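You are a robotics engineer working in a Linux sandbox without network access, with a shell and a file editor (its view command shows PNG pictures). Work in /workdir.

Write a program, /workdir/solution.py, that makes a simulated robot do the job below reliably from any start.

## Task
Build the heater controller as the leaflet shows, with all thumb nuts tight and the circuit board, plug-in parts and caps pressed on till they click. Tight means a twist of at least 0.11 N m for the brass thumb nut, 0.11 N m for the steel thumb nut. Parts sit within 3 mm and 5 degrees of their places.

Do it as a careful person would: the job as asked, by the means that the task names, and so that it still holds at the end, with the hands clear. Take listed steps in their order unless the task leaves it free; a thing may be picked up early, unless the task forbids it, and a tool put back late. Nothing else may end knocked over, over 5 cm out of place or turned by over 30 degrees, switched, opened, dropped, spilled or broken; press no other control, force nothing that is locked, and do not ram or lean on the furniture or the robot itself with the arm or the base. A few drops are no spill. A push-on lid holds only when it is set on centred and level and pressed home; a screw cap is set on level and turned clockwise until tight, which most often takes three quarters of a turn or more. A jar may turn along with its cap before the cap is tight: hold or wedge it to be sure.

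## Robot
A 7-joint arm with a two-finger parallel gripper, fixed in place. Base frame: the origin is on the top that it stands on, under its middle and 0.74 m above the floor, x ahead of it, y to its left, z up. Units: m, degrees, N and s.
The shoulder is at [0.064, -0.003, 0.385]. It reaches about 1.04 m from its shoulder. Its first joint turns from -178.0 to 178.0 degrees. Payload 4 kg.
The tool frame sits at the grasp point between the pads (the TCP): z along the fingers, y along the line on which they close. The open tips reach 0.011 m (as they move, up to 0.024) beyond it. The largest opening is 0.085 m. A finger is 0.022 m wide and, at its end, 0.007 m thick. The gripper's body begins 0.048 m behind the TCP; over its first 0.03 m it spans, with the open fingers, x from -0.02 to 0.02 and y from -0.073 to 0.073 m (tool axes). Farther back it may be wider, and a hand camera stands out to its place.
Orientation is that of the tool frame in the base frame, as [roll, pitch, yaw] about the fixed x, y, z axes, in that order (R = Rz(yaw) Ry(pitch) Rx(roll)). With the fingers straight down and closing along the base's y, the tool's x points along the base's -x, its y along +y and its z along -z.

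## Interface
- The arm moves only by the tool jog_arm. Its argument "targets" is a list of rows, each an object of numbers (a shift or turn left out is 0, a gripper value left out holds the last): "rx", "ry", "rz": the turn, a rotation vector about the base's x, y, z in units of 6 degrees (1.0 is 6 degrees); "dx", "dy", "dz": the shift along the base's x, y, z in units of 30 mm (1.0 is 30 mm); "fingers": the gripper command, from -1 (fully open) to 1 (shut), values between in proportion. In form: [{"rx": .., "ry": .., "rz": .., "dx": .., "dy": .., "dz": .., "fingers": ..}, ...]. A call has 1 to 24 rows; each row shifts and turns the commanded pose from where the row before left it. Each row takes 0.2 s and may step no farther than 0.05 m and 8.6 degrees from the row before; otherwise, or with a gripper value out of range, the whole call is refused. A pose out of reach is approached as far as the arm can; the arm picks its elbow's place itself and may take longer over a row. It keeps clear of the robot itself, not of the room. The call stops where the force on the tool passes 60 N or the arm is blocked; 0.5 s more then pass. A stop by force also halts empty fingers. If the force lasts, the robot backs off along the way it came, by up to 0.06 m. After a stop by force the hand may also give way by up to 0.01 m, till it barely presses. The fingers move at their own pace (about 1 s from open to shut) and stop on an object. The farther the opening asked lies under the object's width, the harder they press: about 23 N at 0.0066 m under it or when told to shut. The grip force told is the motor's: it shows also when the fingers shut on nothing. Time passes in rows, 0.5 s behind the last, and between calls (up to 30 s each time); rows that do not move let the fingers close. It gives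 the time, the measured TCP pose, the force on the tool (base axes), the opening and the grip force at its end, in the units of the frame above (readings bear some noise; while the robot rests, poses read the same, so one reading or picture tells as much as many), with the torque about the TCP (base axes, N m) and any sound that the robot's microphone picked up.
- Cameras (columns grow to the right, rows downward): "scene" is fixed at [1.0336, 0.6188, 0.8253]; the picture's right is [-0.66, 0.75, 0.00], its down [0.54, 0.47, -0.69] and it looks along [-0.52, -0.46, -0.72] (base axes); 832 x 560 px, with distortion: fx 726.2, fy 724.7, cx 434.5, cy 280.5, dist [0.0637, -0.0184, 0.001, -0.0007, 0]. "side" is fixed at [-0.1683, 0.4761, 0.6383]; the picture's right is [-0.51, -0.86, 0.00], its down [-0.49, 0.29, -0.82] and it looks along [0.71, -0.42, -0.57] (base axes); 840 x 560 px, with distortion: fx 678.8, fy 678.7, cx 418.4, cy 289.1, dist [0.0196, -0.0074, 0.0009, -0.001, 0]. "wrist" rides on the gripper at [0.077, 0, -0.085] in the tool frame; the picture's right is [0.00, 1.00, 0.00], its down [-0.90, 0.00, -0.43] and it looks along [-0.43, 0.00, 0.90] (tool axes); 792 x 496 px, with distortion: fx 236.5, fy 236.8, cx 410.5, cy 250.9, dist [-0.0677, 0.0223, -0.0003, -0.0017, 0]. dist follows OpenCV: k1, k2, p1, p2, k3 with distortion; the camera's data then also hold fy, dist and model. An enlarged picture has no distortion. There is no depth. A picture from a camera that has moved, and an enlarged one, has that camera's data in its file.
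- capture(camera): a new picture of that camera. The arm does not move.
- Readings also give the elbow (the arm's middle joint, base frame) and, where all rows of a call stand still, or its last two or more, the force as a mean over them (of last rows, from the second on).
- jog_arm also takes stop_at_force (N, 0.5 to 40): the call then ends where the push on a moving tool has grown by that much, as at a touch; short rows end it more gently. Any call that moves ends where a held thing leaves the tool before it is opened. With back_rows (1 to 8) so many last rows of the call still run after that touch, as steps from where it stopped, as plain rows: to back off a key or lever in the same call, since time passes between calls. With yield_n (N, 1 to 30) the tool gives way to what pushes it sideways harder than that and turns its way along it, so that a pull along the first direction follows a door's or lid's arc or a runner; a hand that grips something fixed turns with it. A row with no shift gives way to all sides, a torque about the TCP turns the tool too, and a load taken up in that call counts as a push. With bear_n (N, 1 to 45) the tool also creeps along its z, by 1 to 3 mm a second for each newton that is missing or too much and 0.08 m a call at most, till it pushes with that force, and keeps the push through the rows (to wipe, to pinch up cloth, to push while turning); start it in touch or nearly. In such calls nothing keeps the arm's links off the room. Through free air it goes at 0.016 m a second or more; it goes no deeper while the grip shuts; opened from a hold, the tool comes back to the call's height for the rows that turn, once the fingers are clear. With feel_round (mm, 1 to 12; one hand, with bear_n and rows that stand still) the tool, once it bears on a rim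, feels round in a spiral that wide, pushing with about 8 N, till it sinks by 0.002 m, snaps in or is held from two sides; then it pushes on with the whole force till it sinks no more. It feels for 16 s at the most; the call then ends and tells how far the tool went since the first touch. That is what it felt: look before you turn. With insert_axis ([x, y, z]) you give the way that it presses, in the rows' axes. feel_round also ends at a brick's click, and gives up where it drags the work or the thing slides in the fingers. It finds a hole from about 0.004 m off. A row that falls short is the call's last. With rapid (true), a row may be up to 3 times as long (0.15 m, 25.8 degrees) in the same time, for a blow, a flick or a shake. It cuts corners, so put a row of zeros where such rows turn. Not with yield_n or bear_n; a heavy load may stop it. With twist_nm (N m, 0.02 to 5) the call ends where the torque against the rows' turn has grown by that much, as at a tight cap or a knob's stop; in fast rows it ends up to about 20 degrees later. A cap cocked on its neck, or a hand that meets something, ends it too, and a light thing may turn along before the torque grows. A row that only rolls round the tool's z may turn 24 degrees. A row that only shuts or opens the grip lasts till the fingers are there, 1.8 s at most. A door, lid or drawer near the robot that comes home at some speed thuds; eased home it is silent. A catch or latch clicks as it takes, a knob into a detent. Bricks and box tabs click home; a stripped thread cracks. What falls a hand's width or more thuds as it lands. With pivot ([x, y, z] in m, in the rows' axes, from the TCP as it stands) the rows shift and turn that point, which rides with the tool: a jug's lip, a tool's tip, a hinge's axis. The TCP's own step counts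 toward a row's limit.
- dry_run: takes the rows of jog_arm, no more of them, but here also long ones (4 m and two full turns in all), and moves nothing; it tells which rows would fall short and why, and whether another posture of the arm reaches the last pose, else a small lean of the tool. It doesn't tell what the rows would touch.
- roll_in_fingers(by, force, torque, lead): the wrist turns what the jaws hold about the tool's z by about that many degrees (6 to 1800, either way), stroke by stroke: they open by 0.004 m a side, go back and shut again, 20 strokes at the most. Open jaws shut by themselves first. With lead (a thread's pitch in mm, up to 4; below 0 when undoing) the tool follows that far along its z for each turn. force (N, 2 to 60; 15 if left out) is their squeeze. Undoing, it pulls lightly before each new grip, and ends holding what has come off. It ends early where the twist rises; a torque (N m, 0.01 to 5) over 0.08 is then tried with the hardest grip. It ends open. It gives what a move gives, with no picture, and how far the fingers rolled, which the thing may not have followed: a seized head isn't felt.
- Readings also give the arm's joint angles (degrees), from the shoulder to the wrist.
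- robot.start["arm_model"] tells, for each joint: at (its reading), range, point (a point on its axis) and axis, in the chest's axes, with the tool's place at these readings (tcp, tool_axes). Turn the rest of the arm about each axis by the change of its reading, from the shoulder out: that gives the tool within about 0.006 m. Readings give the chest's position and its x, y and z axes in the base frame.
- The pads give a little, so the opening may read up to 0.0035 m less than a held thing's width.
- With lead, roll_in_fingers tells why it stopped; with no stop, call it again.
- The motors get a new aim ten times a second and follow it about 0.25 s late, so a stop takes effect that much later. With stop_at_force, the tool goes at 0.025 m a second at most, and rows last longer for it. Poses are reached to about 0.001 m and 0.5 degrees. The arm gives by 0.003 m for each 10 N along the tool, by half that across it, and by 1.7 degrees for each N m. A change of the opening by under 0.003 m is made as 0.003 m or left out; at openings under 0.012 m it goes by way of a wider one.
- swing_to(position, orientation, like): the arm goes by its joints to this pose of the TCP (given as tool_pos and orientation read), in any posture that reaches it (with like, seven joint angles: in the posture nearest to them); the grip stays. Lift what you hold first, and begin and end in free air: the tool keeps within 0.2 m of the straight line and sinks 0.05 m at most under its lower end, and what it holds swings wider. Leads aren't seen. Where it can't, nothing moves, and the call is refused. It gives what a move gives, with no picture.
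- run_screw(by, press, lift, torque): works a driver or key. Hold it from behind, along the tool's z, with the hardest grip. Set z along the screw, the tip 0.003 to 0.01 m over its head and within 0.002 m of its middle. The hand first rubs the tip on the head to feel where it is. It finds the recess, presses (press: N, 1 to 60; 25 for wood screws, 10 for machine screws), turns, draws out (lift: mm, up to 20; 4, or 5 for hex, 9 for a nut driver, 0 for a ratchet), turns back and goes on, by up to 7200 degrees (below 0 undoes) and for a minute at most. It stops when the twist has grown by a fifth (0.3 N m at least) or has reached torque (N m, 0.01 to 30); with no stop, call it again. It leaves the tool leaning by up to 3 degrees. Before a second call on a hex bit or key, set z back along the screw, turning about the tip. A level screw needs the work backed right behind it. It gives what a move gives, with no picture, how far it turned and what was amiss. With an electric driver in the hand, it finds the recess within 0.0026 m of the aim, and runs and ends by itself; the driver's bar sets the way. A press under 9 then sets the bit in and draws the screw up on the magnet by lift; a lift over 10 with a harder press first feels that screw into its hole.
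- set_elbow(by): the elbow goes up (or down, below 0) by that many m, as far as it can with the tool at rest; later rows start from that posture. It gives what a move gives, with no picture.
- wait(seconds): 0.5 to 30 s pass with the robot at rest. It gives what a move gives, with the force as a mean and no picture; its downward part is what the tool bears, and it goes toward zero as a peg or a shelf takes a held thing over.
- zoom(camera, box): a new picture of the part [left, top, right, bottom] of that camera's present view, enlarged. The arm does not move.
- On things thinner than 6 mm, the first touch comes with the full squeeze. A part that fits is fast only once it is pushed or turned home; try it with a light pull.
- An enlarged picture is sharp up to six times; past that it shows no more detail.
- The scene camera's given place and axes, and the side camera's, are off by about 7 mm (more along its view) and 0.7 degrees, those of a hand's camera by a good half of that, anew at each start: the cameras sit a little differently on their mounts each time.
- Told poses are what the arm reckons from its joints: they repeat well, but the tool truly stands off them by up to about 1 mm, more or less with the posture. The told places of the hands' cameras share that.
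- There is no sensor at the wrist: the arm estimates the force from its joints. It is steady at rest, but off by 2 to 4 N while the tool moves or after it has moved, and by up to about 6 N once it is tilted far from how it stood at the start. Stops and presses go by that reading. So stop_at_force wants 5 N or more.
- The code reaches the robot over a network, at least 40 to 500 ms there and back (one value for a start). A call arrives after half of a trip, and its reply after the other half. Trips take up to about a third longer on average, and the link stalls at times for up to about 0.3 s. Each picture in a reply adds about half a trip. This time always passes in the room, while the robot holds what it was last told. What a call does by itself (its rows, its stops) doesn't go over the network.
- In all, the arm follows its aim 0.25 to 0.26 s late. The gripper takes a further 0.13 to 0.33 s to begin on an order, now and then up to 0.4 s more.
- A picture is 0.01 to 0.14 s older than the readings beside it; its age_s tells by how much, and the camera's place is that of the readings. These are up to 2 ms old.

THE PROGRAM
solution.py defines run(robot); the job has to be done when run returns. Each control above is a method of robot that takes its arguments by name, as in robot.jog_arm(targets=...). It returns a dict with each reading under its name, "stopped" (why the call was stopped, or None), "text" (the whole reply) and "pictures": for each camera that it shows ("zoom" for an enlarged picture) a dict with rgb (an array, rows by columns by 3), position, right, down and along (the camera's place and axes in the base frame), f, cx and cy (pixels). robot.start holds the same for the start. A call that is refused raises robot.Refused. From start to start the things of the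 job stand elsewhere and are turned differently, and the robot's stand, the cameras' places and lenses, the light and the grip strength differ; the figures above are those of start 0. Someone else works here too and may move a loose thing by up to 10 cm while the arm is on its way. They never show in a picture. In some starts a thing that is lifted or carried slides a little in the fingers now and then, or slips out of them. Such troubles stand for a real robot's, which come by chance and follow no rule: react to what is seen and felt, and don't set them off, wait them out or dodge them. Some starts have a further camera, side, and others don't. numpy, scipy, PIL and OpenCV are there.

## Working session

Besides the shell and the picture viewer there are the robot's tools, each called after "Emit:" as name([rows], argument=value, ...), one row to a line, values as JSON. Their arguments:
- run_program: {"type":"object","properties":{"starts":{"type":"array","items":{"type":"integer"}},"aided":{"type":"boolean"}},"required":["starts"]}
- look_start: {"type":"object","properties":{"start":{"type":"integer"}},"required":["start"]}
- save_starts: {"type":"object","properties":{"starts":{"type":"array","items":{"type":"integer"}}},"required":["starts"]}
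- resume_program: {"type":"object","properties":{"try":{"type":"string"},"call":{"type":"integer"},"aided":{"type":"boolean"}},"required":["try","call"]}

Start 0 reads:
clock: 0.0
tool_pos: [0.3454, 0.4271, 0.2978]
orientation: [180.0, 0.0, 180.0]
ft_force: [0.0, 0.0, 0.0]
moment: [0.0, 0.0, 0.0]
width: 0.0851
gripper_force: 0.0
joint angles: [51.1, 33.3, -8.3, 81.6, 5.0, 65.5, 119.9]
elbow: [0.209, 0.1762, 0.7371]
chest position: [-0.0001, 0.0001, 0.3848]
chest axes: [[1.0, 0.0, 0.0], [0.0, 1.0, 0.0], [0.0, 0.0, 1.0]]
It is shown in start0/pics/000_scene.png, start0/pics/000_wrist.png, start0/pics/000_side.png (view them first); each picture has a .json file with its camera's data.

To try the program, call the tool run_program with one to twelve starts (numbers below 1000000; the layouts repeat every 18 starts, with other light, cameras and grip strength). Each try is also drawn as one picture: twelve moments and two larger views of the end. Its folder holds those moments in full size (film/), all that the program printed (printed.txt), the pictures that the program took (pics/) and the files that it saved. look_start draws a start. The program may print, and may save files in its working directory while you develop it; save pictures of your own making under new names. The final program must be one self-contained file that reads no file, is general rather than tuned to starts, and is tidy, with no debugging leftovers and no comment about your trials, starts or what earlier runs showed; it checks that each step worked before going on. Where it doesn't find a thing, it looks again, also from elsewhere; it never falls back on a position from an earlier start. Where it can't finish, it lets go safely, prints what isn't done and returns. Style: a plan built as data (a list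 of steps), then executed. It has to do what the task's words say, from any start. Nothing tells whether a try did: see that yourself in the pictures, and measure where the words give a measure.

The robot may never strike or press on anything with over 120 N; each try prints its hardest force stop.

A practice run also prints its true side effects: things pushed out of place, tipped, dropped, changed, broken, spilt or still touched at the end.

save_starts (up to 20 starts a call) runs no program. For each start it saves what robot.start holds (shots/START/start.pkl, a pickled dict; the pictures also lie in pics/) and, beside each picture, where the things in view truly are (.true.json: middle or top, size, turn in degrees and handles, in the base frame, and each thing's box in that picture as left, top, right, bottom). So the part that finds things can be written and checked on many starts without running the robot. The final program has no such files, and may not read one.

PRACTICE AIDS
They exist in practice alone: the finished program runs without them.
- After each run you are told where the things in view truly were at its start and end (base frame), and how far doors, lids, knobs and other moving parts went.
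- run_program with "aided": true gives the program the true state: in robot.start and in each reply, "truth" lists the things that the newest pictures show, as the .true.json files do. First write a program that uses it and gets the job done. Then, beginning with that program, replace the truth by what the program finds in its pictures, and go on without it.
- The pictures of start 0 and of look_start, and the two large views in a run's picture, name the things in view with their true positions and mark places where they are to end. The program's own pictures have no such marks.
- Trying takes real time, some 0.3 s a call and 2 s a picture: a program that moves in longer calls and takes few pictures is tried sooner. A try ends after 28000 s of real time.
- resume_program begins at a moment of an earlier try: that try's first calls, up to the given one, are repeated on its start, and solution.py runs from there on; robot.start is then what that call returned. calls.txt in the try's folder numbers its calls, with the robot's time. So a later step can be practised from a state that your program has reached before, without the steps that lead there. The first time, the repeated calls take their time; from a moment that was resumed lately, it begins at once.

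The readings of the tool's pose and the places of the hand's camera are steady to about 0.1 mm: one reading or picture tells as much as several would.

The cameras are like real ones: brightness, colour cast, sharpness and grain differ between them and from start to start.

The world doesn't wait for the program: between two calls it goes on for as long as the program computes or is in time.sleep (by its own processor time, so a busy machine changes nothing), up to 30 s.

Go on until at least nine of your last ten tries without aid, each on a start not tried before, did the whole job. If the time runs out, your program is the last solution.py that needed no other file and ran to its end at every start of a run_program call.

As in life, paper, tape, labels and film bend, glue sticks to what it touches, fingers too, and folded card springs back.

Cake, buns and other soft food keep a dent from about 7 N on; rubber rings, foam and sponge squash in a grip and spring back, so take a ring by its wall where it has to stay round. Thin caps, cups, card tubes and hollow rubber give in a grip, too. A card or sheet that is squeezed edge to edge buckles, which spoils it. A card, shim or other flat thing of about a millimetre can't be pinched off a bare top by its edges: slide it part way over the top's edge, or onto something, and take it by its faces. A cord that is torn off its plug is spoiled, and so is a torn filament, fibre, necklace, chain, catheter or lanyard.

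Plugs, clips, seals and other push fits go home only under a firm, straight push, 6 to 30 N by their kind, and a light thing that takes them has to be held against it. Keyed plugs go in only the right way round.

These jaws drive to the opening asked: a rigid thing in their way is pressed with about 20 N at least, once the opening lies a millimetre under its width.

```bash
cd /workdir; ls -laR . | head -50; for f in start0/pics/*.json; do echo $f; cat $f; echo; done; nproc; free -g; python3 -c "import cv2, scipy, numpy, sys; print(cv2.__version__, scipy.__version__, numpy.__version__, sys.version)"
```

```text
.:
total 16
drwxr-xr-x  4 agent agent 4096 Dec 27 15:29 .
drwxr-xr-x 22 root  root  4096 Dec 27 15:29 ..
drwxr-xr-x  2 agent agent 4096 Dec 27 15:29 pics
drwxr-xr-x  3 agent agent 4096 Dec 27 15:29 start0

./pics:
total 8
drwxr-xr-x 2 agent agent 4096 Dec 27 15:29 .
drwxr-xr-x 4 agent agent 4096 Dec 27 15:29 ..

./start0:
total 12
drwxr-xr-x 3 agent agent 4096 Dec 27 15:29 .
drwxr-xr-x 4 agent agent 4096 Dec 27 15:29 ..
drwxr-xr-x 2 agent agent 4096 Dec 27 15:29 pics

./start0/pics:
total 1984
drwxr-xr-x 2 agent agent   4096 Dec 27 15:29 .
drwxr-xr-x 3 agent agent   4096 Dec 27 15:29 ..
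-rw-r--r-- 1 agent agent    275 Jan  1  1970 000_scene.json
-rw-r--r-- 1 agent agent 766546 Jan  1  1970 000_scene.png
-rw-r--r-- 1 agent agent    278 Jan  1  1970 000_side.json
-rw-r--r-- 1 agent agent 747861 Jan  1  1970 000_side.png
-rw-r--r-- 1 agent agent    272 Jan  1  1970 000_wrist.json
-rw-r--r-- 1 agent agent 487574 Jan  1  1970 000_wrist.png
start0/pics/000_scene.json
{"position": [1.0336, 0.6188, 0.8253], "right": [-0.6584, 0.7526, 0.0], "down": [0.5426, 0.4747, -0.693], "along": [-0.5216, -0.4563, -0.7209], "f": 726.2, "cx": 434.5, "cy": 280.5, "fy": 724.7, "dist": [0.0637, -0.0184, 0.001, -0.0007, 0], "model": "radial", "age_s": 0.026}
start0/pics/000_side.json
{"position": [-0.1683, 0.4761, 0.6383], "right": [-0.5098, -0.8603, 0.0], "down": [-0.4874, 0.2888, -0.8241], "along": [0.7089, -0.4201, -0.5665], "f": 678.8, "cx": 418.4, "cy": 289.1, "fy": 678.7, "dist": [0.0196, -0.0074, 0.0009, -0.001, 0], "model": "radial", "age_s": 0.034}
start0/pics/000_wrist.json
{"position": [0.2685, 0.4274, 0.3827], "right": [-0.0006, 1.0, 0.0014], "down": [0.9026, 0.0, 0.4307], "along": [0.4307, 0.0015, -0.9026], "f": 236.5, "cx": 410.5, "cy": 250.9, "fy": 236.8, "dist": [-0.0677, 0.0223, -0.0003, -0.0017, 0], "model": "radial", "age_s": 0.026}
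2
               total        used        free      shared  buff/cache   available
Mem:               3           0           3           0           0           3
Swap:              0           0           0
4.12.0 1.16.1 2.3.5 3.13.15 (main, Aug  5 2026, 12:25:43) [GCC 15.3.0]
```

View /workdir/start0/pics/000_scene.png

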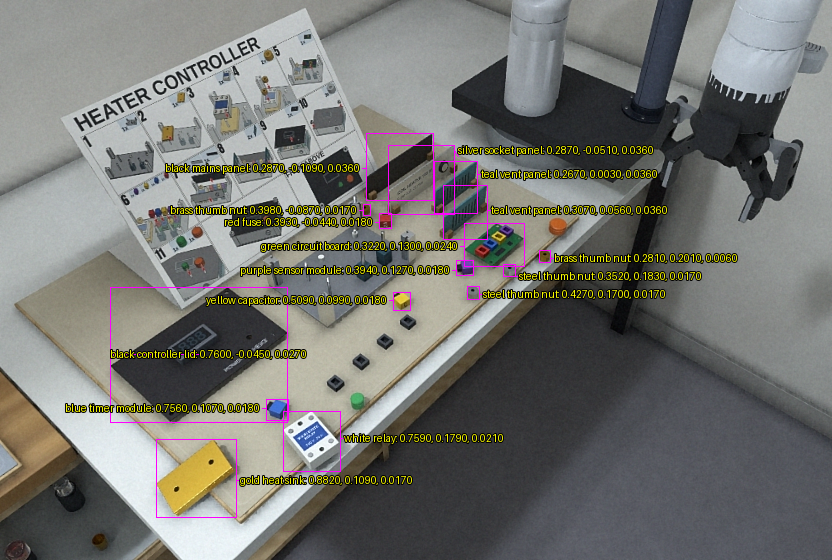

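View /workdir/start0/pics/000_wrist.png

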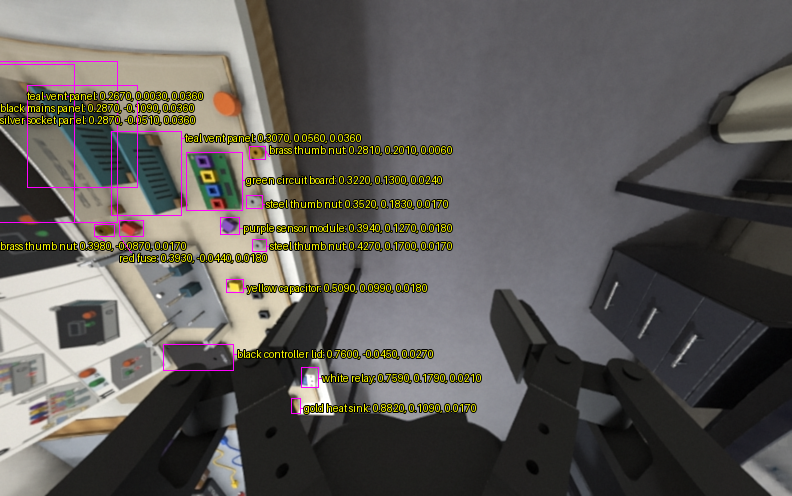

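View /workdir/start0/pics/000_side.png

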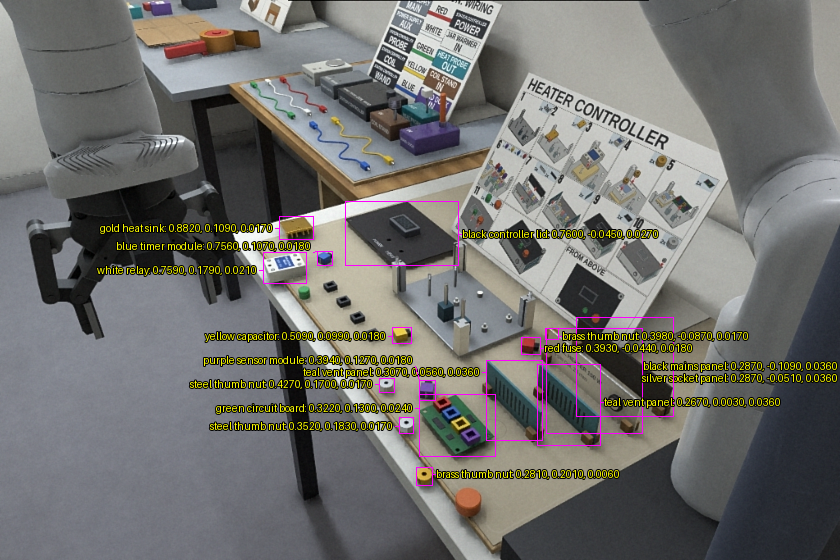

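Emit:
save_starts(starts=[0,1,2,3,4,5,6,7,8,9,10,11,12,13,14,15,16,17])

```text
shots/0: start.pkl, pics/000_scene.true.json, pics/000_wrist.true.json, pics/000_side.true.json
shots/1: start.pkl, pics/000_scene.true.json, pics/000_wrist.true.json, pics/000_side.true.json
shots/2: start.pkl, pics/000_scene.true.json, pics/000_wrist.true.json, pics/000_side.true.json
shots/3: start.pkl, pics/000_scene.true.json, pics/000_wrist.true.json, pics/000_side.true.json
shots/4: start.pkl, pics/000_scene.true.json, pics/000_wrist.true.json, pics/000_side.true.json
shots/5: start.pkl, pics/000_scene.true.json, pics/000_wrist.true.json, pics/000_side.true.json
shots/6: start.pkl, pics/000_scene.true.json, pics/000_wrist.true.json, pics/000_side.true.json
shots/7: start.pkl, pics/000_scene.true.json, pics/000_wrist.true.json, pics/000_side.true.json
shots/8: start.pkl, pics/000_scene.true.json, pics/000_wrist.true.json, pics/000_side.true.json
shots/9: start.pkl, pics/000_scene.true.json, pics/000_wrist.true.json, pics/000_side.true.json
shots/10: start.pkl, pics/000_scene.true.json, pics/000_wrist.true.json, pics/000_side.true.json
shots/11: start.pkl, pics/000_scene.true.json, pics/000_wrist.true.json, pics/000_side.true.json
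shots/12: start.pkl, pics/000_scene.true.json, pics/000_wrist.true.json, pics/000_side.true.json
shots/13: start.pkl, pics/000_scene.true.json, pics/000_wrist.true.json, pics/000_side.true.json
shots/14: start.pkl, pics/000_scene.true.json, pics/000_wrist.true.json, pics/000_side.true.json
shots/15: start.pkl, pics/000_scene.true.json, pics/000_wrist.true.json, pics/000_side.true.json
shots/16: start.pkl, pics/000_scene.true.json, pics/000_wrist.true.json, pics/000_side.true.json
shots/17: start.pkl, pics/000_scene.true.json, pics/000_wrist.true.json, pics/000_side.true.json
```

```bash
cd /workdir; cat > solution.py <<'EOF'
import pickle
def run(robot):
    s = robot.start
    print({k: v for k, v in s.items() if k != 'pictures'})
    print([m for m in dir(robot) if not m.startswith('_')])
    for box in ([60,0,390,320],[60,100,200,230],[140,60,280,190],[230,20,370,150],[90,170,230,310],[200,130,340,270],[260,210,420,330]):
        r = robot.zoom(camera='scene', box=box)
        print(r['text'])
    for box in ([460,60,730,350],[490,90,600,190],[570,110,680,210],[630,140,730,240],[460,170,570,280],[540,190,650,330],[380,240,540,360]):
        r = robot.zoom(camera='side', box=box)
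    print({k:(v if k!='rgb' else v.shape) for k,v in r['pictures']['zoom'].items()})
EOF
```

```text
(no output)
```

Emit:
run_program(starts=[0], aided=true)

```text
start 0: the program ran to its end; ended at 3 s after 14 calls; force stops 0; side effects: none; picture: runs/002_start0/film.png
truly, at the start (base frame, m): gold heat sink middle [0.882, 0.109, 0.017], turned -100.0 degrees; white relay middle [0.759, 0.179, 0.021], turned 172.0 degrees; silver socket panel middle [0.287, -0.051, 0.036], turned -180.0 degrees; black mains panel middle [0.287, -0.109, 0.036], turned -180.0 degrees; teal vent panel middle [0.307, 0.056, 0.036], turned -180.0 degrees; teal vent panel middle [0.267, 0.003, 0.036], turned -180.0 degrees; black controller lid middle [0.76, -0.045, 0.027], turned -180.0 degrees; brass thumb nut middle [0.398, -0.087, 0.017], turned -86.0 degrees; brass thumb nut middle [0.281, 0.201, 0.006], turned 33.0 degrees; green circuit board middle [0.322, 0.13, 0.024], turned -180.0 degrees; red fuse middle [0.393, -0.044, 0.018], turned -136.0 degrees; blue timer module middle [0.756, 0.107, 0.018], turned -72.0 degrees; yellow capacitor middle [0.509, 0.099, 0.018], turned -100.0 degrees; purple sensor module middle [0.394, 0.127, 0.018], turned -38.0 degrees; steel thumb nut middle [0.427, 0.17, 0.017], turned 115.0 degrees; steel thumb nut middle [0.352, 0.183, 0.017], turned 116.0 degrees
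truly, at the end (base frame, m): gold heat sink middle [0.882, 0.109, 0.017], turned -100.0 degrees; white relay middle [0.759, 0.179, 0.021], turned 172.0 degrees; silver socket panel middle [0.287, -0.051, 0.036], turned -180.0 degrees; black mains panel middle [0.287, -0.109, 0.036], turned -180.0 degrees; teal vent panel middle [0.307, 0.056, 0.036], turned -180.0 degrees; teal vent panel middle [0.267, 0.003, 0.036], turned -180.0 degrees; black controller lid middle [0.76, -0.045, 0.027], turned -180.0 degrees; brass thumb nut middle [0.398, -0.087, 0.017], turned -86.0 degrees; brass thumb nut middle [0.281, 0.201, 0.006], turned 33.0 degrees; green circuit board middle [0.322, 0.13, 0.024], turned -180.0 degrees; red fuse middle [0.393, -0.044, 0.018], turned -136.0 degrees; blue timer module middle [0.756, 0.107, 0.018], turned -72.0 degrees; yellow capacitor middle [0.509, 0.099, 0.018], turned -100.0 degrees; purple sensor module middle [0.394, 0.127, 0.018], turned -38.0 degrees; steel thumb nut middle [0.427, 0.17, 0.017], turned 115.0 degrees; steel thumb nut middle [0.352, 0.183, 0.017], turned 116.0 degrees
1, 0.006], 'size': [0.018, 0.018, 0.012], 'yaw': 33.0, 'tilt': 0, 'foot_top_z': [0.0, 0.012]}, {'name': 'green circuit board', 'centre': [0.322, 0.13, 0.024], 'size': [0.084, 0.056, 0.011], 'yaw': -180.0, 'tilt': 0, 'foot_top_z': [0.019, 0.03]}, {'name': 'red fuse', 'centre': [0.393, -0.044, 0.018], 'size': [0.014, 0.018, 0.024], 'yaw': -136.0, 'tilt': 90, 'foot_top_z': [0.011, 0.025]}, {'name': 'blue timer module', 'centre': [0.756, 0.107, 0.018], 'size': [0.014, 0.018, 0.024], 'yaw': -72.0, 'tilt': 90, 'foot_top_z': [0.011, 0.025]}, {'name': 'yellow capacitor', 'centre': [0.509, 0.099, 0.018], 'size': [0.014, 0.018, 0.024], 'yaw': -100.0, 'tilt': 90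, 'foot_top_z': [0.011, 0.025]}, {'name': 'purple sensor module', 'centre': [0.394, 0.127, 0.018], 'size': [0.014, 0.018, 0.024], 'yaw': -38.0, 'tilt': 90, 'foot_top_z': [0.011, 0.025]}, {'name': 'steel thumb nut', 'centre': [0.427, 0.17, 0.017], 'size': [0.018, 0.018, 0.012], 'yaw': 115.0, 'tilt': 0, 'foot_top_z': [0.011, 0.023]}, {'name': 'steel thumb nut', 'centre': [0.352, 0.183, 0.017], 'size': [0.018, 0.018, 0.012], 'yaw': 116.0, 'tilt': 0, 'foot_top_z': [0.011, 0.023]}], 'arm_model': {'at': [51.12, 33.26, -8.26, 81.56, 4.95, 65.53, 119.91], 'range': [[-175.0, 175.0], [-126.0, 126.0], [-175.0, 175.0], [2.0, 145.0], [-175.0, 175.0], [-117.0, 117.0], [-175.0, 175.0]], 'point': [[0.06, 0.0, -0.1283], [0.0642, -0.0034, 0.0], [0.1416, 0.0824, 0.176], [0.2086, 0.1756, 0.3524], [0.2977, 0.3434, 0.2666], [0.3457, 0.4271, 0.2227], [0.3455, 0.4272, 0.0553]], 'axis': [[0.0, 0.0, 1.0], [-0.7785, 0.6277, 0.0], [-0.3442, -0.4269, -0.8362], [-0.8458, 0.5276, 0.0788], [-0.4537, -0.7891, 0.4141], [-0.8669, 0.4985, 0.0002], [0.0002, -0.0002, 1.0]], 'slides': [False, False, False, False, False, False, False], 'tcp': [0.3455, 0.4273, -0.0868], 'tool_axes': [[-1.0, -0.0001, 0.0002], [-0.0001, 1.0, 0.0002], [-0.0002, 0.0002, -1.0]]}}
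['Refused', 'start']
1.77 times; it has an f, cx and cy of its own
4.36 times; it has an f, cx and cy of its own
4.35 times; it has an f, cx and cy of its own
4.36 times; it has an f, cx and cy of its own
4.04 times; it has an f, cx and cy of its own
4.03 times; it has an f, cx and cy of its own
4.69 times; it has an f, cx and cy of its own
{'position': array([-0.1683,  0.4761,  0.6383]), 'right': array([-0.5098, -0.8603,  0.    ]), 'down': array([-0.4874,  0.2888, -0.8241]), 'along': array([ 0.7089, -0.4201, -0.5665]), 'f': 3192.9, 'cx': 224.2, 'cy': 231.0, 'age_s': 0.031, 'rgb': (564, 840, 3)}
```

```bash
cd /workdir; ls runs/002_start0 runs/002_start0/*; head -c 3500 runs/002_start0/printed.txt; echo; cat runs/002_start0/calls.txt; cat shots/0/pics/000_scene.true.json
```

```text
runs/002_start0/calls.txt
runs/002_start0/film.png
runs/002_start0/printed.txt
runs/002_start0/solution.py

runs/002_start0:
calls.txt
film
film.png
pics
printed.txt
solution.py

runs/002_start0/film:
00_0s.png
01_0s.png
02_0s.png
03_0s.png
04_0s.png
05_0s.png
06_3s.png
07_3s.png
08_3s.png
09_3s.png
10_3s.png
11_3s.png

runs/002_start0/pics:
000_scene.json
000_scene.png
000_side.json
000_side.png
000_wrist.json
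000_wrist.png
001_zoom.json
001_zoom.png
002_zoom.json
002_zoom.png
003_zoom.json
003_zoom.png
004_zoom.json
004_zoom.png
005_zoom.json
005_zoom.png
006_zoom.json
006_zoom.png
007_zoom.json
007_zoom.png
008_zoom.json
008_zoom.png
009_zoom.json
009_zoom.png
010_zoom.json
010_zoom.png
011_zoom.json
011_zoom.png
012_zoom.json
012_zoom.png
013_zoom.json
013_zoom.png
014_zoom.json
014_zoom.png
{'stopped': None, 'text': 'clock: 0.0\ntool_pos: [0.3454, 0.4271, 0.2978]\norientation: [180.0, 0.0, 180.0]\nft_force: [0.0, 0.0, 0.0]\nmoment: [0.0, 0.0, 0.0]\nwidth: 0.0851\ngripper_force: 0.0\njoint angles: [51.1, 33.3, -8.3, 81.6, 5.0, 65.5, 119.9]\nelbow: [0.209, 0.1762, 0.7371]\nchest position: [-0.0001, 0.0001, 0.3848]\nchest axes: [[1.0, 0.0, 0.0], [0.0, 1.0, 0.0], [0.0, 0.0, 1.0]]', 'clock': 0.0, 'tool_pos': [0.3454, 0.4271, 0.2978], 'orientation': [180.0, 0.0, 180.0], 'ft_force': [0.0, 0.0, 0.0], 'moment': [0.0, 0.0, 0.0], 'width': 0.0851, 'gripper_force': 0.0, 'joint angles': [51.1, 33.3, -8.3, 81.6, 5.0, 65.5, 119.9], 'elbow': [0.209, 0.1762, 0.7371], 'chest position': [-0.0001, 0.0001, 0.3848], 'chest axes': [[1.0, 0.0, 0.0], [0.0, 1.0, 0.0], [0.0, 0.0, 1.0]], 'truth': [{'name': 'gold heat sink', 'centre': [0.882, 0.109, 0.017], 'size': [0.048, 0.08, 0.012], 'yaw': -100.0, 'tilt': 14, 'foot_top_z': [0.0, 0.033]}, {'name': 'white relay', 'centre': [0.759, 0.179, 0.021], 'size': [0.043, 0.06, 0.02], 'yaw': 172.0, 'tilt': 0, 'foot_top_z': [0.011, 0.031]}, {'name': 'silver socket panel', 'centre': [0.287, -0.051, 0.036], 'size': [0.167, 0.008, 0.05], 'yaw': -180.0, 'tilt': 2, 'foot_top_z': [0.011, 0.061]}, {'name': 'black mains panel', 'centre': [0.287, -0.109, 0.036], 'size': [0.167, 0.007, 0.05], 'yaw': -180.0, 'tilt': 2, 'foot_top_z': [0.011, 0.061]}, {'name': 'teal vent panel',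 'centre': [0.307, 0.056, 0.036], 'size': [0.107, 0.003, 0.05], 'yaw': -180.0, 'tilt': 2, 'foot_top_z': [0.011, 0.061]}, {'name': 'teal vent panel', 'centre': [0.267, 0.003, 0.036], 'size': [0.107, 0.003, 0.05], 'yaw': -180.0, 'tilt': 2, 'foot_top_z': [0.011, 0.061]}, {'name': 'black controller lid', 'centre': [0.76, -0.045, 0.027], 'size': [0.194, 0.134, 0.016], 'yaw': -180.0, 'tilt': 0, 'foot_top_z': [0.019, 0.036]}, {'name': 'brass thumb nut', 'centre': [0.398, -0.087, 0.017], 'size': [0.018, 0.018, 0.012], 'yaw': -86.0, 'tilt': 0, 'foot_top_z': [0.011, 0.023]}, {'name': 'brass thumb nut', 'centre': [0.281, 0.201, 0.006], 'size': [0.018, 0.018, 0.012], 'yaw': 33.0, 'tilt': 0, 'foot_top_z': [0.0, 0.012]}, {'name': 'green circuit board', 'centre': [0.322, 0.13, 0.024], 'size': [0.084, 0.056, 0.011], 'yaw': -180.0, 'tilt': 0, 'foot_top_z': [0.019, 0.03]}, {'name': 'red fuse', 'centre': [0.393, -0.044, 0.018], 'size': [0.014, 0.018, 0.024], 'yaw': -136.0, 'tilt': 90, 'foot_top_z': [0.011, 0.025]}, {'name': 'blue timer module', 'centre': [0.756, 0.107, 0.018], 'size': [0.014, 0.018, 0.024], 'yaw': -72.0, 'tilt': 90, 'foot_top_z': [0.011, 0.025]}, {'name': 'yellow capacitor', 'centre': [0.509, 0.099, 0.018], 'size': [0.014, 0.018, 0.024], 'yaw': -100.0, 'tilt': 90, 'foot_top_z': [0.011, 0.025]}, {'name': 'purple sensor module', 'centre': [0.394, 0.127, 0.018], 'size': [0.014, 0.018, 0.024], 'yaw': -38.0, 'tilt': 90, 'foot_top_z': [0.011, 0.025]}, {'name': 'steel thumb nut', 'centre': [0.427, 0.17, 0.017], 'size': [0.018, 0.018, 0.012], 'yaw': 115.0, 'tilt': 0, 'foot_top_z': [0.011, 0.023]}, {'name': 'steel thumb nut', 'centre': [0.352, 0.183, 0.017], 'size': [0.018, 0.018, 0.012], 'yaw': 116.0, 'tilt': 0, 'foot_top_z': [0.011, 0.023]}], 'arm_model': {'at': [51.12, 33.26, -8.26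, 81.56, 4.95, 65.53, 119.91], 'range': [[-175.0, 175.0], [-126.0, 126.0], [-175.0, 175.0], [2.0, 145.0], [-175.0, 175.0], [-117.0, 117.0], [-175.0, 175.0]], 'point': [[0.06, 0.0, -0.1283], [0.0642, -0.0034, 0.0], [0.1416, 0.0824, 0.176], [0.2086, 0.1756, 0.3524], [0.2977, 0.3434, 0
1 0.1 s zoom
2 0.3 s zoom
3 0.5 s zoom
4 0.7 s zoom
5 0.8 s zoom
6 1.0 s zoom
7 1.2 s zoom
8 1.4 s zoom
9 1.6 s zoom
10 1.8 s zoom
11 1.9 s zoom
12 2.1 s zoom
13 2.3 s zoom
14 2.5 s zoom
{"time_s": 0.0, "things": [{"name": "gold heat sink", "centre": [0.882, 0.109, 0.017], "size": [0.048, 0.08, 0.012], "yaw": -100.0, "tilt": 14, "foot_top_z": [0.0, 0.033], "box": [156, 439, 236, 517]}, {"name": "white relay", "centre": [0.759, 0.179, 0.021], "size": [0.043, 0.06, 0.02], "yaw": 172.0, "tilt": 0, "foot_top_z": [0.011, 0.031], "box": [283, 411, 340, 471]}, {"name": "silver socket panel", "centre": [0.287, -0.051, 0.036], "size": [0.167, 0.008, 0.05], "yaw": -180.0, "tilt": 2, "foot_top_z": [0.011, 0.061], "box": [388, 145, 454, 214]}, {"name": "black mains panel", "centre": [0.287, -0.109, 0.036], "size": [0.167, 0.007, 0.05], "yaw": -180.0, "tilt": 2, "foot_top_z": [0.011, 0.061], "box": [366, 133, 433, 200]}, {"name": "teal vent panel", "centre": [0.307, 0.056, 0.036], "size": [0.107, 0.003, 0.05], "yaw": -180.0, "tilt": 2, "foot_top_z": [0.011, 0.061], "box": [443, 185, 487, 239]}, {"name": "teal vent panel", "centre": [0.267, 0.003, 0.036], "size": [0.107, 0.003, 0.05], "yaw": -180.0, "tilt": 2, "foot_top_z": [0.011, 0.061], "box": [434, 161, 477, 213]}, {"name": "black controller lid", "centre": [0.76, -0.045, 0.027], "size": [0.194, 0.134, 0.016], "yaw": -180.0, "tilt": 0, "foot_top_z": [0.019, 0.036], "box": [110, 287, 287, 422]}, {"name": "brass thumb nut", "centre": [0.398, -0.087, 0.017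], "size": [0.018, 0.018, 0.012], "yaw": -86.0, "tilt": 0, "foot_top_z": [0.011, 0.023], "box": [363, 204, 370, 215]}, {"name": "brass thumb nut", "centre": [0.281, 0.201, 0.006], "size": [0.018, 0.018, 0.012], "yaw": 33.0, "tilt": 0, "foot_top_z": [0.0, 0.012], "box": [539, 250, 550, 262]}, {"name": "green circuit board", "centre": [0.322, 0.13, 0.024], "size": [0.084, 0.056, 0.011], "yaw": -180.0, "tilt": 0, "foot_top_z": [0.019, 0.03], "box": [464, 223, 524, 266]}, {"name": "red fuse", "centre": [0.393, -0.044, 0.018], "size": [0.014, 0.018, 0.024], "yaw": -136.0, "tilt": 90, "foot_top_z": [0.011, 0.025], "box": [379, 213, 391, 228]}, {"name": "blue timer module", "centre": [0.756, 0.107, 0.018], "size": [0.014, 0.018, 0.024], "yaw": -72.0, "tilt": 90, "foot_top_z": [0.011, 0.025], "box": [266, 399, 288, 420]}, {"name": "yellow capacitor", "centre": [0.509, 0.099, 0.018], "size": [0.014, 0.018, 0.024], "yaw": -100.0, "tilt": 90, "foot_top_z": [0.011, 0.025], "box": [393, 292, 410, 310]}, {"name": "purple sensor module", "centre": [0.394, 0.127, 0.018], "size": [0.014, 0.018, 0.024], "yaw": -38.0, "tilt": 90, "foot_top_z": [0.011, 0.025], "box": [456, 260, 473, 275]}, {"name": "steel thumb nut", "centre": [0.427, 0.17, 0.017], "size": [0.018, 0.018, 0.012], "yaw": 115.0, "tilt": 0, "foot_top_z": [0.011, 0.023], "box": [467, 286, 479, 299]}, {"name": "steel thumb nut", "centre": [0.352, 0.183, 0.017], "size": [0.018, 0.018, 0.012], "yaw": 116.0, "tilt": 0, "foot_top_z": [0.011, 0.023], "box": [503, 264, 515, 276]}]}
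```

View /workdir/runs/002_start0/film.png

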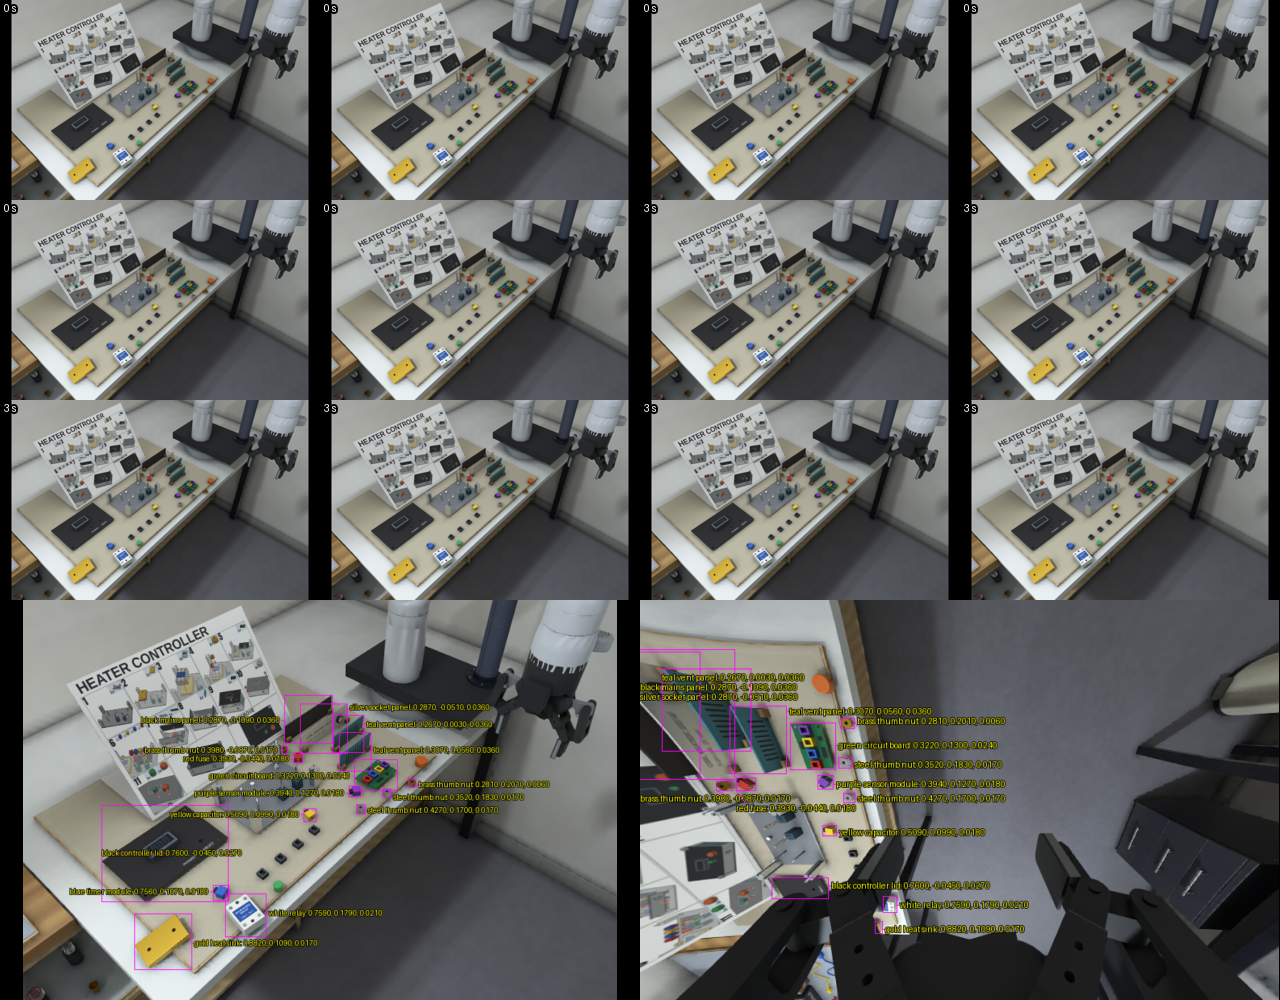

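View /workdir/runs/002_start0/pics/001_zoom.png

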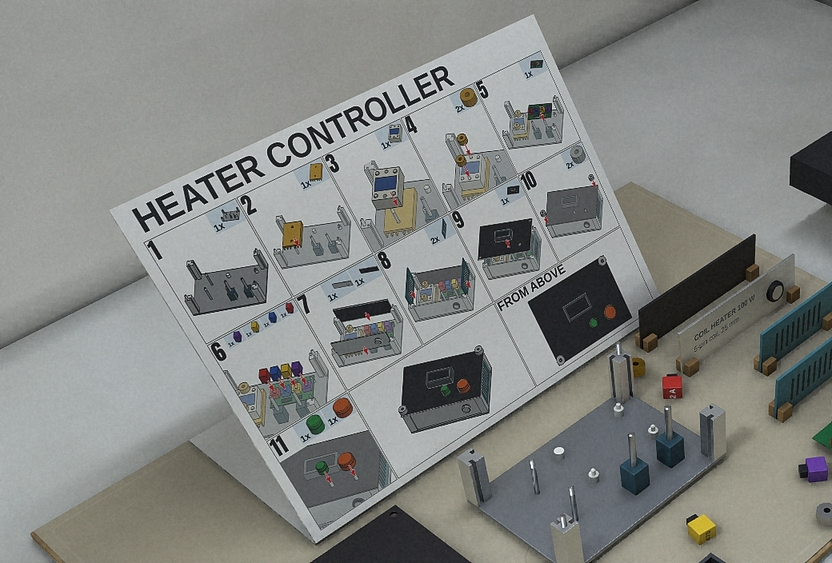

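View /workdir/runs/002_start0/pics/002_zoom.png

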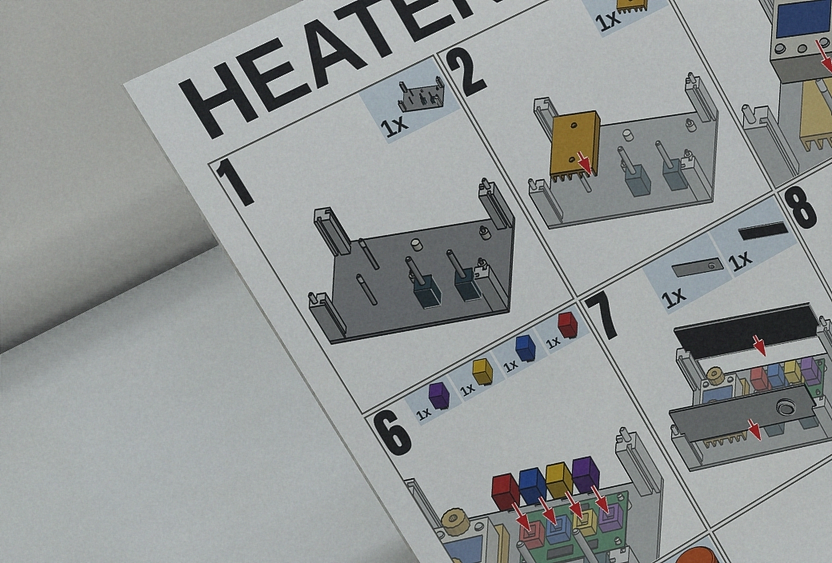

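View /workdir/runs/002_start0/pics/003_zoom.png

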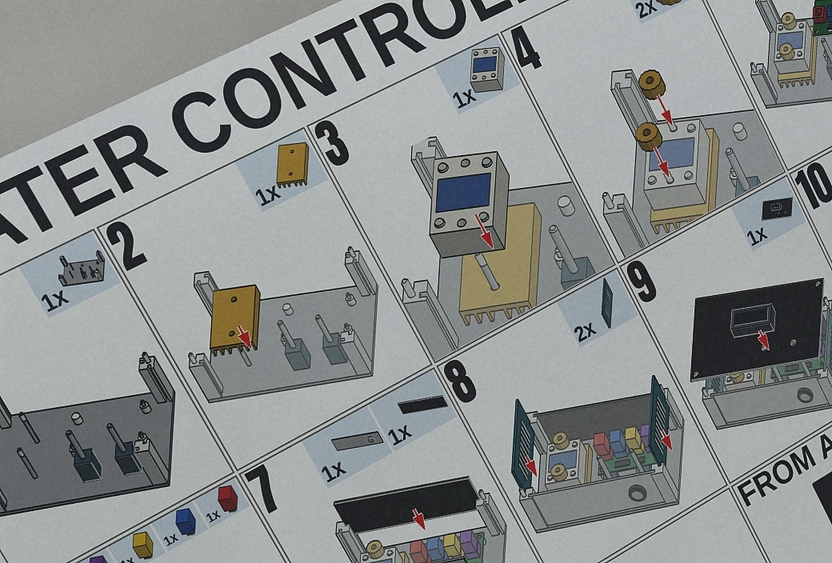

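View /workdir/runs/002_start0/pics/004_zoom.png

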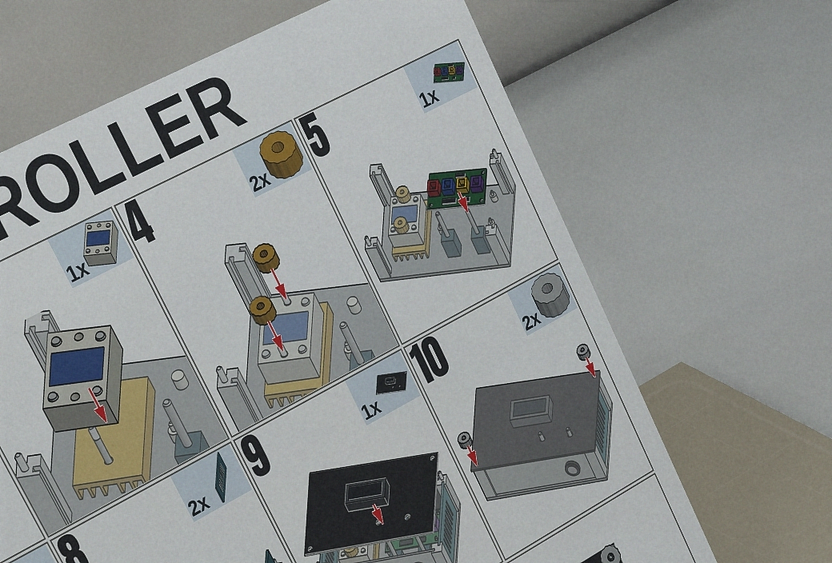

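View /workdir/runs/002_start0/pics/005_zoom.png

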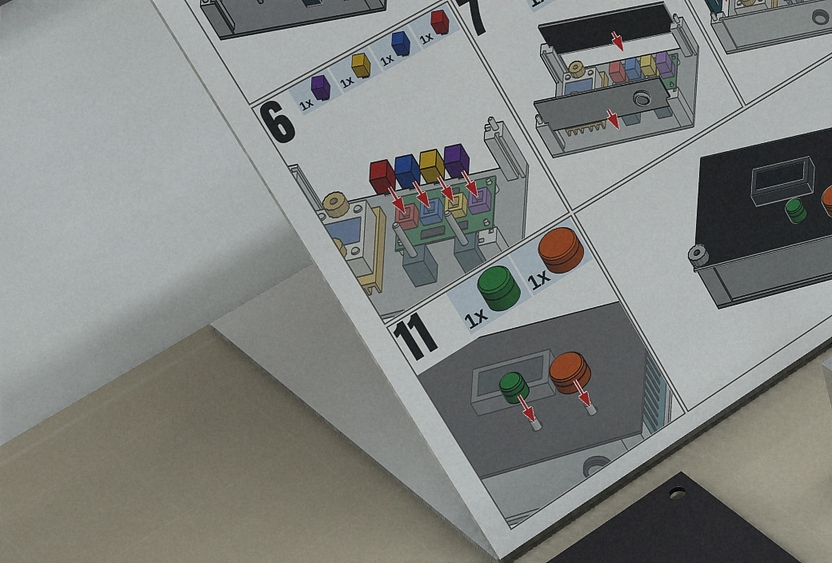

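View /workdir/runs/002_start0/pics/006_zoom.png

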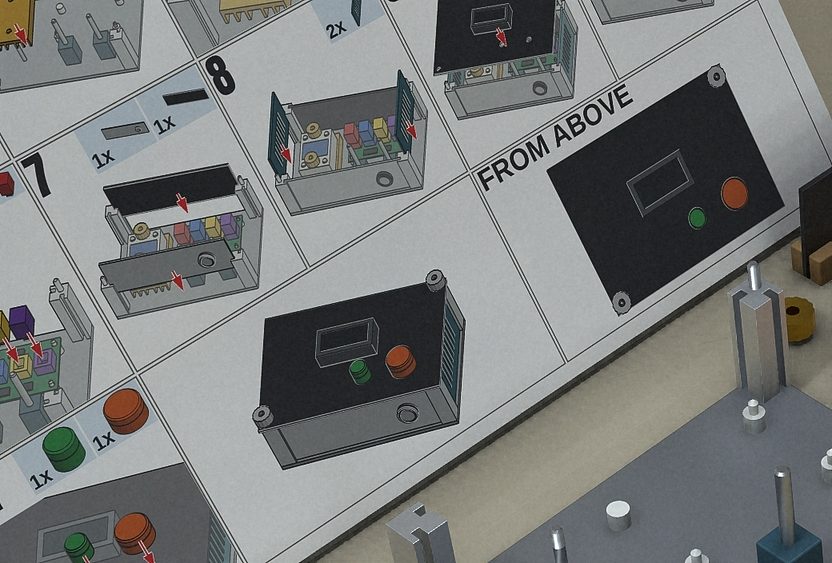

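View /workdir/runs/002_start0/pics/007_zoom.png

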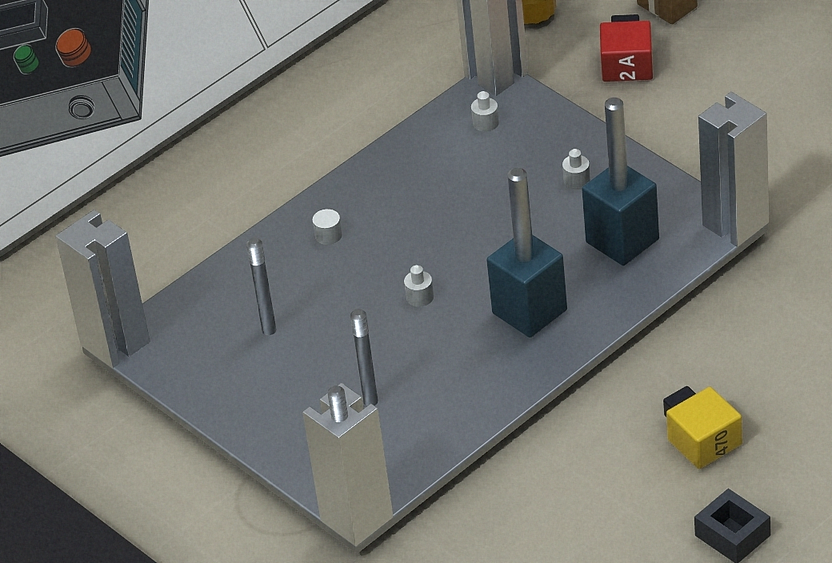

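View /workdir/runs/002_start0/pics/014_zoom.png

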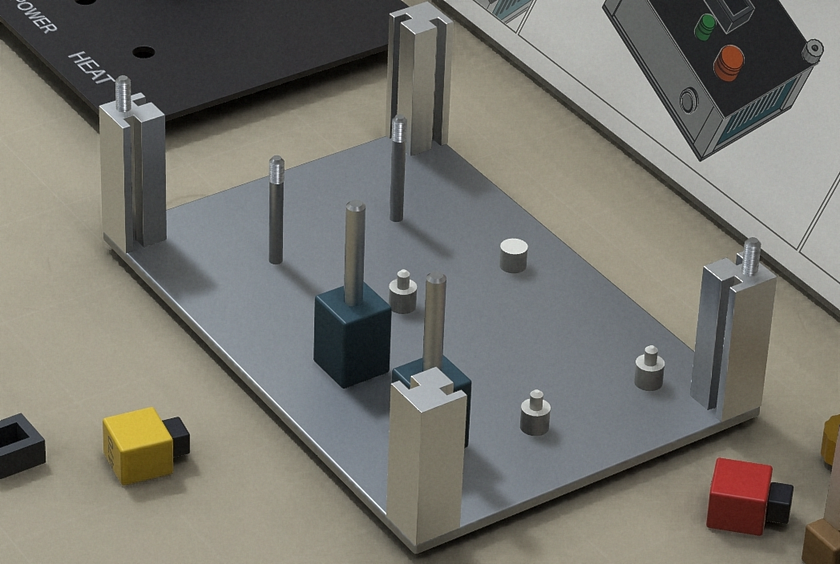

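```bash
cd /workdir; mkdir -p dev; cat > dev/mont.py <<'EOF'
import pickle, numpy as np, cv2, sys
for g in range(0,18,6):
    ims=[]
    for s in range(g,g+6):
        d=pickle.load(open(f'shots/{s}/start.pkl','rb'))
        im=d['pictures']['scene']['rgb'][:,:,::-1].copy()
        im=cv2.resize(im,(832,560))
        cv2.putText(im,str(s),(10,30),0,1,(0,0,255),2)
        ims.append(im)
    cv2.imwrite(f'dev/m{g}.png',np.vstack([np.hstack(ims[i:i+2]) for i in (0,2,4)]))
for s in range(18):
    d=pickle.load(open(f'shots/{s}/start.pkl','rb'))
    print(s,d['tool_pos'],d['orientation'],d['joint angles'],d['chest position'],{k:(np.round(v['position'],2).tolist(),v['rgb'].shape,v['f']) for k,v in d['pictures'].items()})
EOF
python3 dev/mont.py
```

```text
0 [0.3454, 0.4271, 0.2978] [180.0, 0.0, 180.0] [51.1, 33.3, -8.3, 81.6, 5.0, 65.5, 119.9] [-0.0001, 0.0001, 0.3848] {'scene': ([1.03, 0.62, 0.83], (560, 832, 3), 726.2), 'wrist': ([0.27, 0.43, 0.38], (496, 792, 3), 236.5), 'side': ([-0.17, 0.48, 0.64], (560, 840, 3), 678.8)}
1 [0.5357, -0.0948, 0.3343] [180.0, 0.0, 180.0] [18.6, 32.8, 49.6, 85.5, -25.5, 73.5, -146.2] [0.0, 0.0002, 0.3848] {'scene': ([0.03, 0.39, 0.81], (560, 832, 3), 692.7), 'wrist': ([0.46, -0.09, 0.42], (496, 792, 3), 236.5), 'side': ([1.08, 0.5, 0.81], (560, 840, 3), 669.5)}
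2 [0.4597, 0.1848, 0.2824] [180.0, 0.1, -179.9] [0.1, 30.0, -36.6, 97.6, 20.4, 59.1, 136.5] [-0.0, -0.0001, 0.3848] {'scene': ([1.37, -0.26, 0.65], (560, 832, 3), 639.8), 'wrist': ([0.38, 0.18, 0.37], (496, 792, 3), 236.5), 'side': ([2.03, -0.41, 0.97], (560, 840, 3), 769.1)}
3 [0.3003, 0.3402, 0.3665] [-180.0, 0.0, -179.9] [50.8, 17.1, -5.0, 93.7, 1.6, 69.3, 123.9] [-0.0001, 0.0001, 0.3848] {'scene': ([0.56, 0.35, 1.08], (560, 832, 3), 642.0), 'wrist': ([0.22, 0.34, 0.45], (496, 792, 3), 236.5), 'side': ([1.3, 0.54, 1.14], (560, 840, 3), 769.1)}
4 [0.5641, -0.1689, 0.2901] [-179.9, 0.1, -180.0] [4.6, 39.6, 41.9, 79.7, -26.9, 70.6, -140.5] [0.0001, -0.0001, 0.3848] {'scene': ([-0.04, 0.66, 0.66], (560, 832, 3), 641.9), 'wrist': ([0.49, -0.17, 0.37], (496, 792, 3), 236.5), 'side': ([1.17, 0.48, 0.66], (560, 840, 3), 624.8)}
5 [0.3355, 0.4274, 0.3004] [-180.0, 0.0, 180.0] [51.0, 32.6, -9.8, 82.5, 5.8, 65.5, 118.2] [-0.0001, -0.0, 0.3847] {'scene': ([1.13, 0.76, 0.61], (560, 832, 3), 709.9), 'wrist': ([0.26, 0.43, 0.38], (496, 792, 3), 236.5), 'side': ([-0.16, 0.61, 0.61], (560, 840, 3), 758.5)}
6 [0.4932, -0.2284, 0.3669] [-180.0, 0.0, 180.0] [-8.8, 27.9, 30.8, 80.2, -14.3, 75.7, -139.8] [0.0, -0.0001, 0.3849] {'scene': ([1.36, -0.17, 0.69], (560, 832, 3), 636.3), 'wrist': ([0.42, -0.23, 0.45], (496, 792, 3), 236.5), 'side': ([0.4, 0.57, 0.69], (560, 840, 3), 654.6)}
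7 [0.4949, -0.2238, 0.3115] [179.9, 0.0, -179.9] [-10.1, 30.3, 27.3, 86.6, -14.7, 66.7, -139.9] [0.0001, 0.0001, 0.3848] {'scene': ([1.22, 0.55, 0.67], (560, 832, 3), 631.5), 'wrist': ([0.42, -0.22, 0.4], (496, 792, 3), 236.5), 'side': ([-0.1, 0.59, 0.67], (560, 840, 3), 611.6)}
8 [0.5403, -0.0578, 0.2748] [180.0, 0.0, -180.0] [20.9, 35.7, 45.2, 91.6, -27.4, 64.2, -149.0] [-0.0001, -0.0001, 0.3847] {'scene': ([-0.15, 0.5, 0.69], (560, 832, 3), 612.3), 'wrist': ([0.46, -0.06, 0.36], (496, 792, 3), 236.5), 'side': ([1.07, 0.72, 0.66], (560, 840, 3), 651.4)}
9 [0.1967, -0.4614, 0.2606] [-179.9, 0.1, -180.0] [-70.7, 31.3, 4.7, 92.4, -3.0, 56.4, -103.6] [0.0, -0.0001, 0.3848] {'scene': ([0.29, 0.25, 0.82], (560, 832, 3), 651.6), 'wrist': ([0.12, -0.46, 0.35], (496, 792, 3), 236.5), 'side': ([1.07, -0.52, 0.82], (560, 840, 3), 580.9)}
10 [0.5432, 0.0169, 0.28] [-179.9, 0.2, -179.9] [-30.4, 42.8, -57.1, 88.9, 37.8, 69.1, 146.6] [-0.0, -0.0, 0.3847] {'scene': ([1.16, -0.35, 0.8], (560, 832, 3), 601.4), 'wrist': ([0.47, 0.02, 0.36], (496, 792, 3), 236.5), 'side': ([0.5, 0.55, 0.68], (560, 840, 3), 734.3)}
11 [0.5035, 0.2039, 0.3511] [180.0, -0.1, -180.0] [2.1, 31.8, -37.6, 80.5, 19.4, 74.3, 139.2] [0.0, 0.0, 0.3849] {'scene': ([1.01, 0.68, 0.79], (560, 832, 3), 744.5), 'wrist': ([0.43, 0.2, 0.44], (496, 792, 3), 236.5), 'side': ([0.94, -0.51, 0.7], (560, 840, 3), 611.1)}
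12 [0.4615, 0.2176, 0.3637] [-179.9, 0.1, 180.0] [6.2, 26.0, -33.8, 85.7, 14.9, 72.9, 138.2] [-0.0002, -0.0, 0.3847] {'scene': ([1.11, 0.64, 0.79], (560, 832, 3), 617.7), 'wrist': ([0.38, 0.22, 0.45], (496, 792, 3), 236.5), 'side': ([0.05, 0.67, 0.85], (560, 840, 3), 740.5)}
13 [0.5184, 0.1414, 0.2937] [-180.0, 0.0, -179.9] [-8.4, 35.5, -41.7, 88.4, 25.0, 65.8, 141.7] [-0.0, 0.0, 0.3847] {'scene': ([0.0, 0.53, 0.87], (560, 832, 3), 537.4), 'wrist': ([0.44, 0.14, 0.38], (496, 792, 3), 236.5), 'side': ([1.36, 0.57, 1.06], (560, 840, 3), 769.1)}
14 [0.5437, 0.0014, 0.2697] [180.0, 0.1, -179.9] [-32.3, 43.8, -57.0, 89.6, 38.7, 68.1, 147.7] [-0.0, -0.0, 0.3848] {'scene': ([0.61, -0.32, 1.06], (560, 832, 3), 731.2), 'wrist': ([0.47, 0.0, 0.35], (496, 792, 3), 236.5), 'side': ([1.47, -0.34, 1.03], (560, 840, 3), 769.1)}
15 [0.5371, -0.0827, 0.2934] [-180.0, 0.0, -180.0] [16.9, 33.9, 43.4, 89.8, -24.7, 66.2, -148.3] [0.0, -0.0, 0.3847] {'scene': ([0.06, 0.57, 0.91], (560, 832, 3), 539.5), 'wrist': ([0.46, -0.08, 0.38], (496, 792, 3), 236.5), 'side': ([1.42, 0.78, 0.86], (560, 840, 3), 769.1)}
16 [0.5063, 0.1635, 0.2646] [180.0, 0.1, -180.0] [-5.1, 36.9, -40.6, 92.1, 26.6, 61.0, 137.0] [0.0002, -0.0002, 0.3849] {'scene': ([-0.09, 0.57, 0.7], (560, 832, 3), 645.4), 'wrist': ([0.43, 0.16, 0.35], (496, 792, 3), 236.5), 'side': ([1.19, 0.7, 0.7], (560, 840, 3), 715.1)}
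17 [0.3155, 0.3953, 0.3438] [180.0, 0.0, 179.9] [53.2, 25.2, -5.6, 86.0, 2.5, 69.0, 120.7] [-0.0002, 0.0001, 0.3847] {'scene': ([1.15, 0.32, 0.82], (560, 832, 3), 638.4), 'wrist': ([0.24, 0.4, 0.43], (496, 792, 3), 236.5), 'side': ([0.04, 0.39, 0.82], (560, 840, 3), 769.1)}
```

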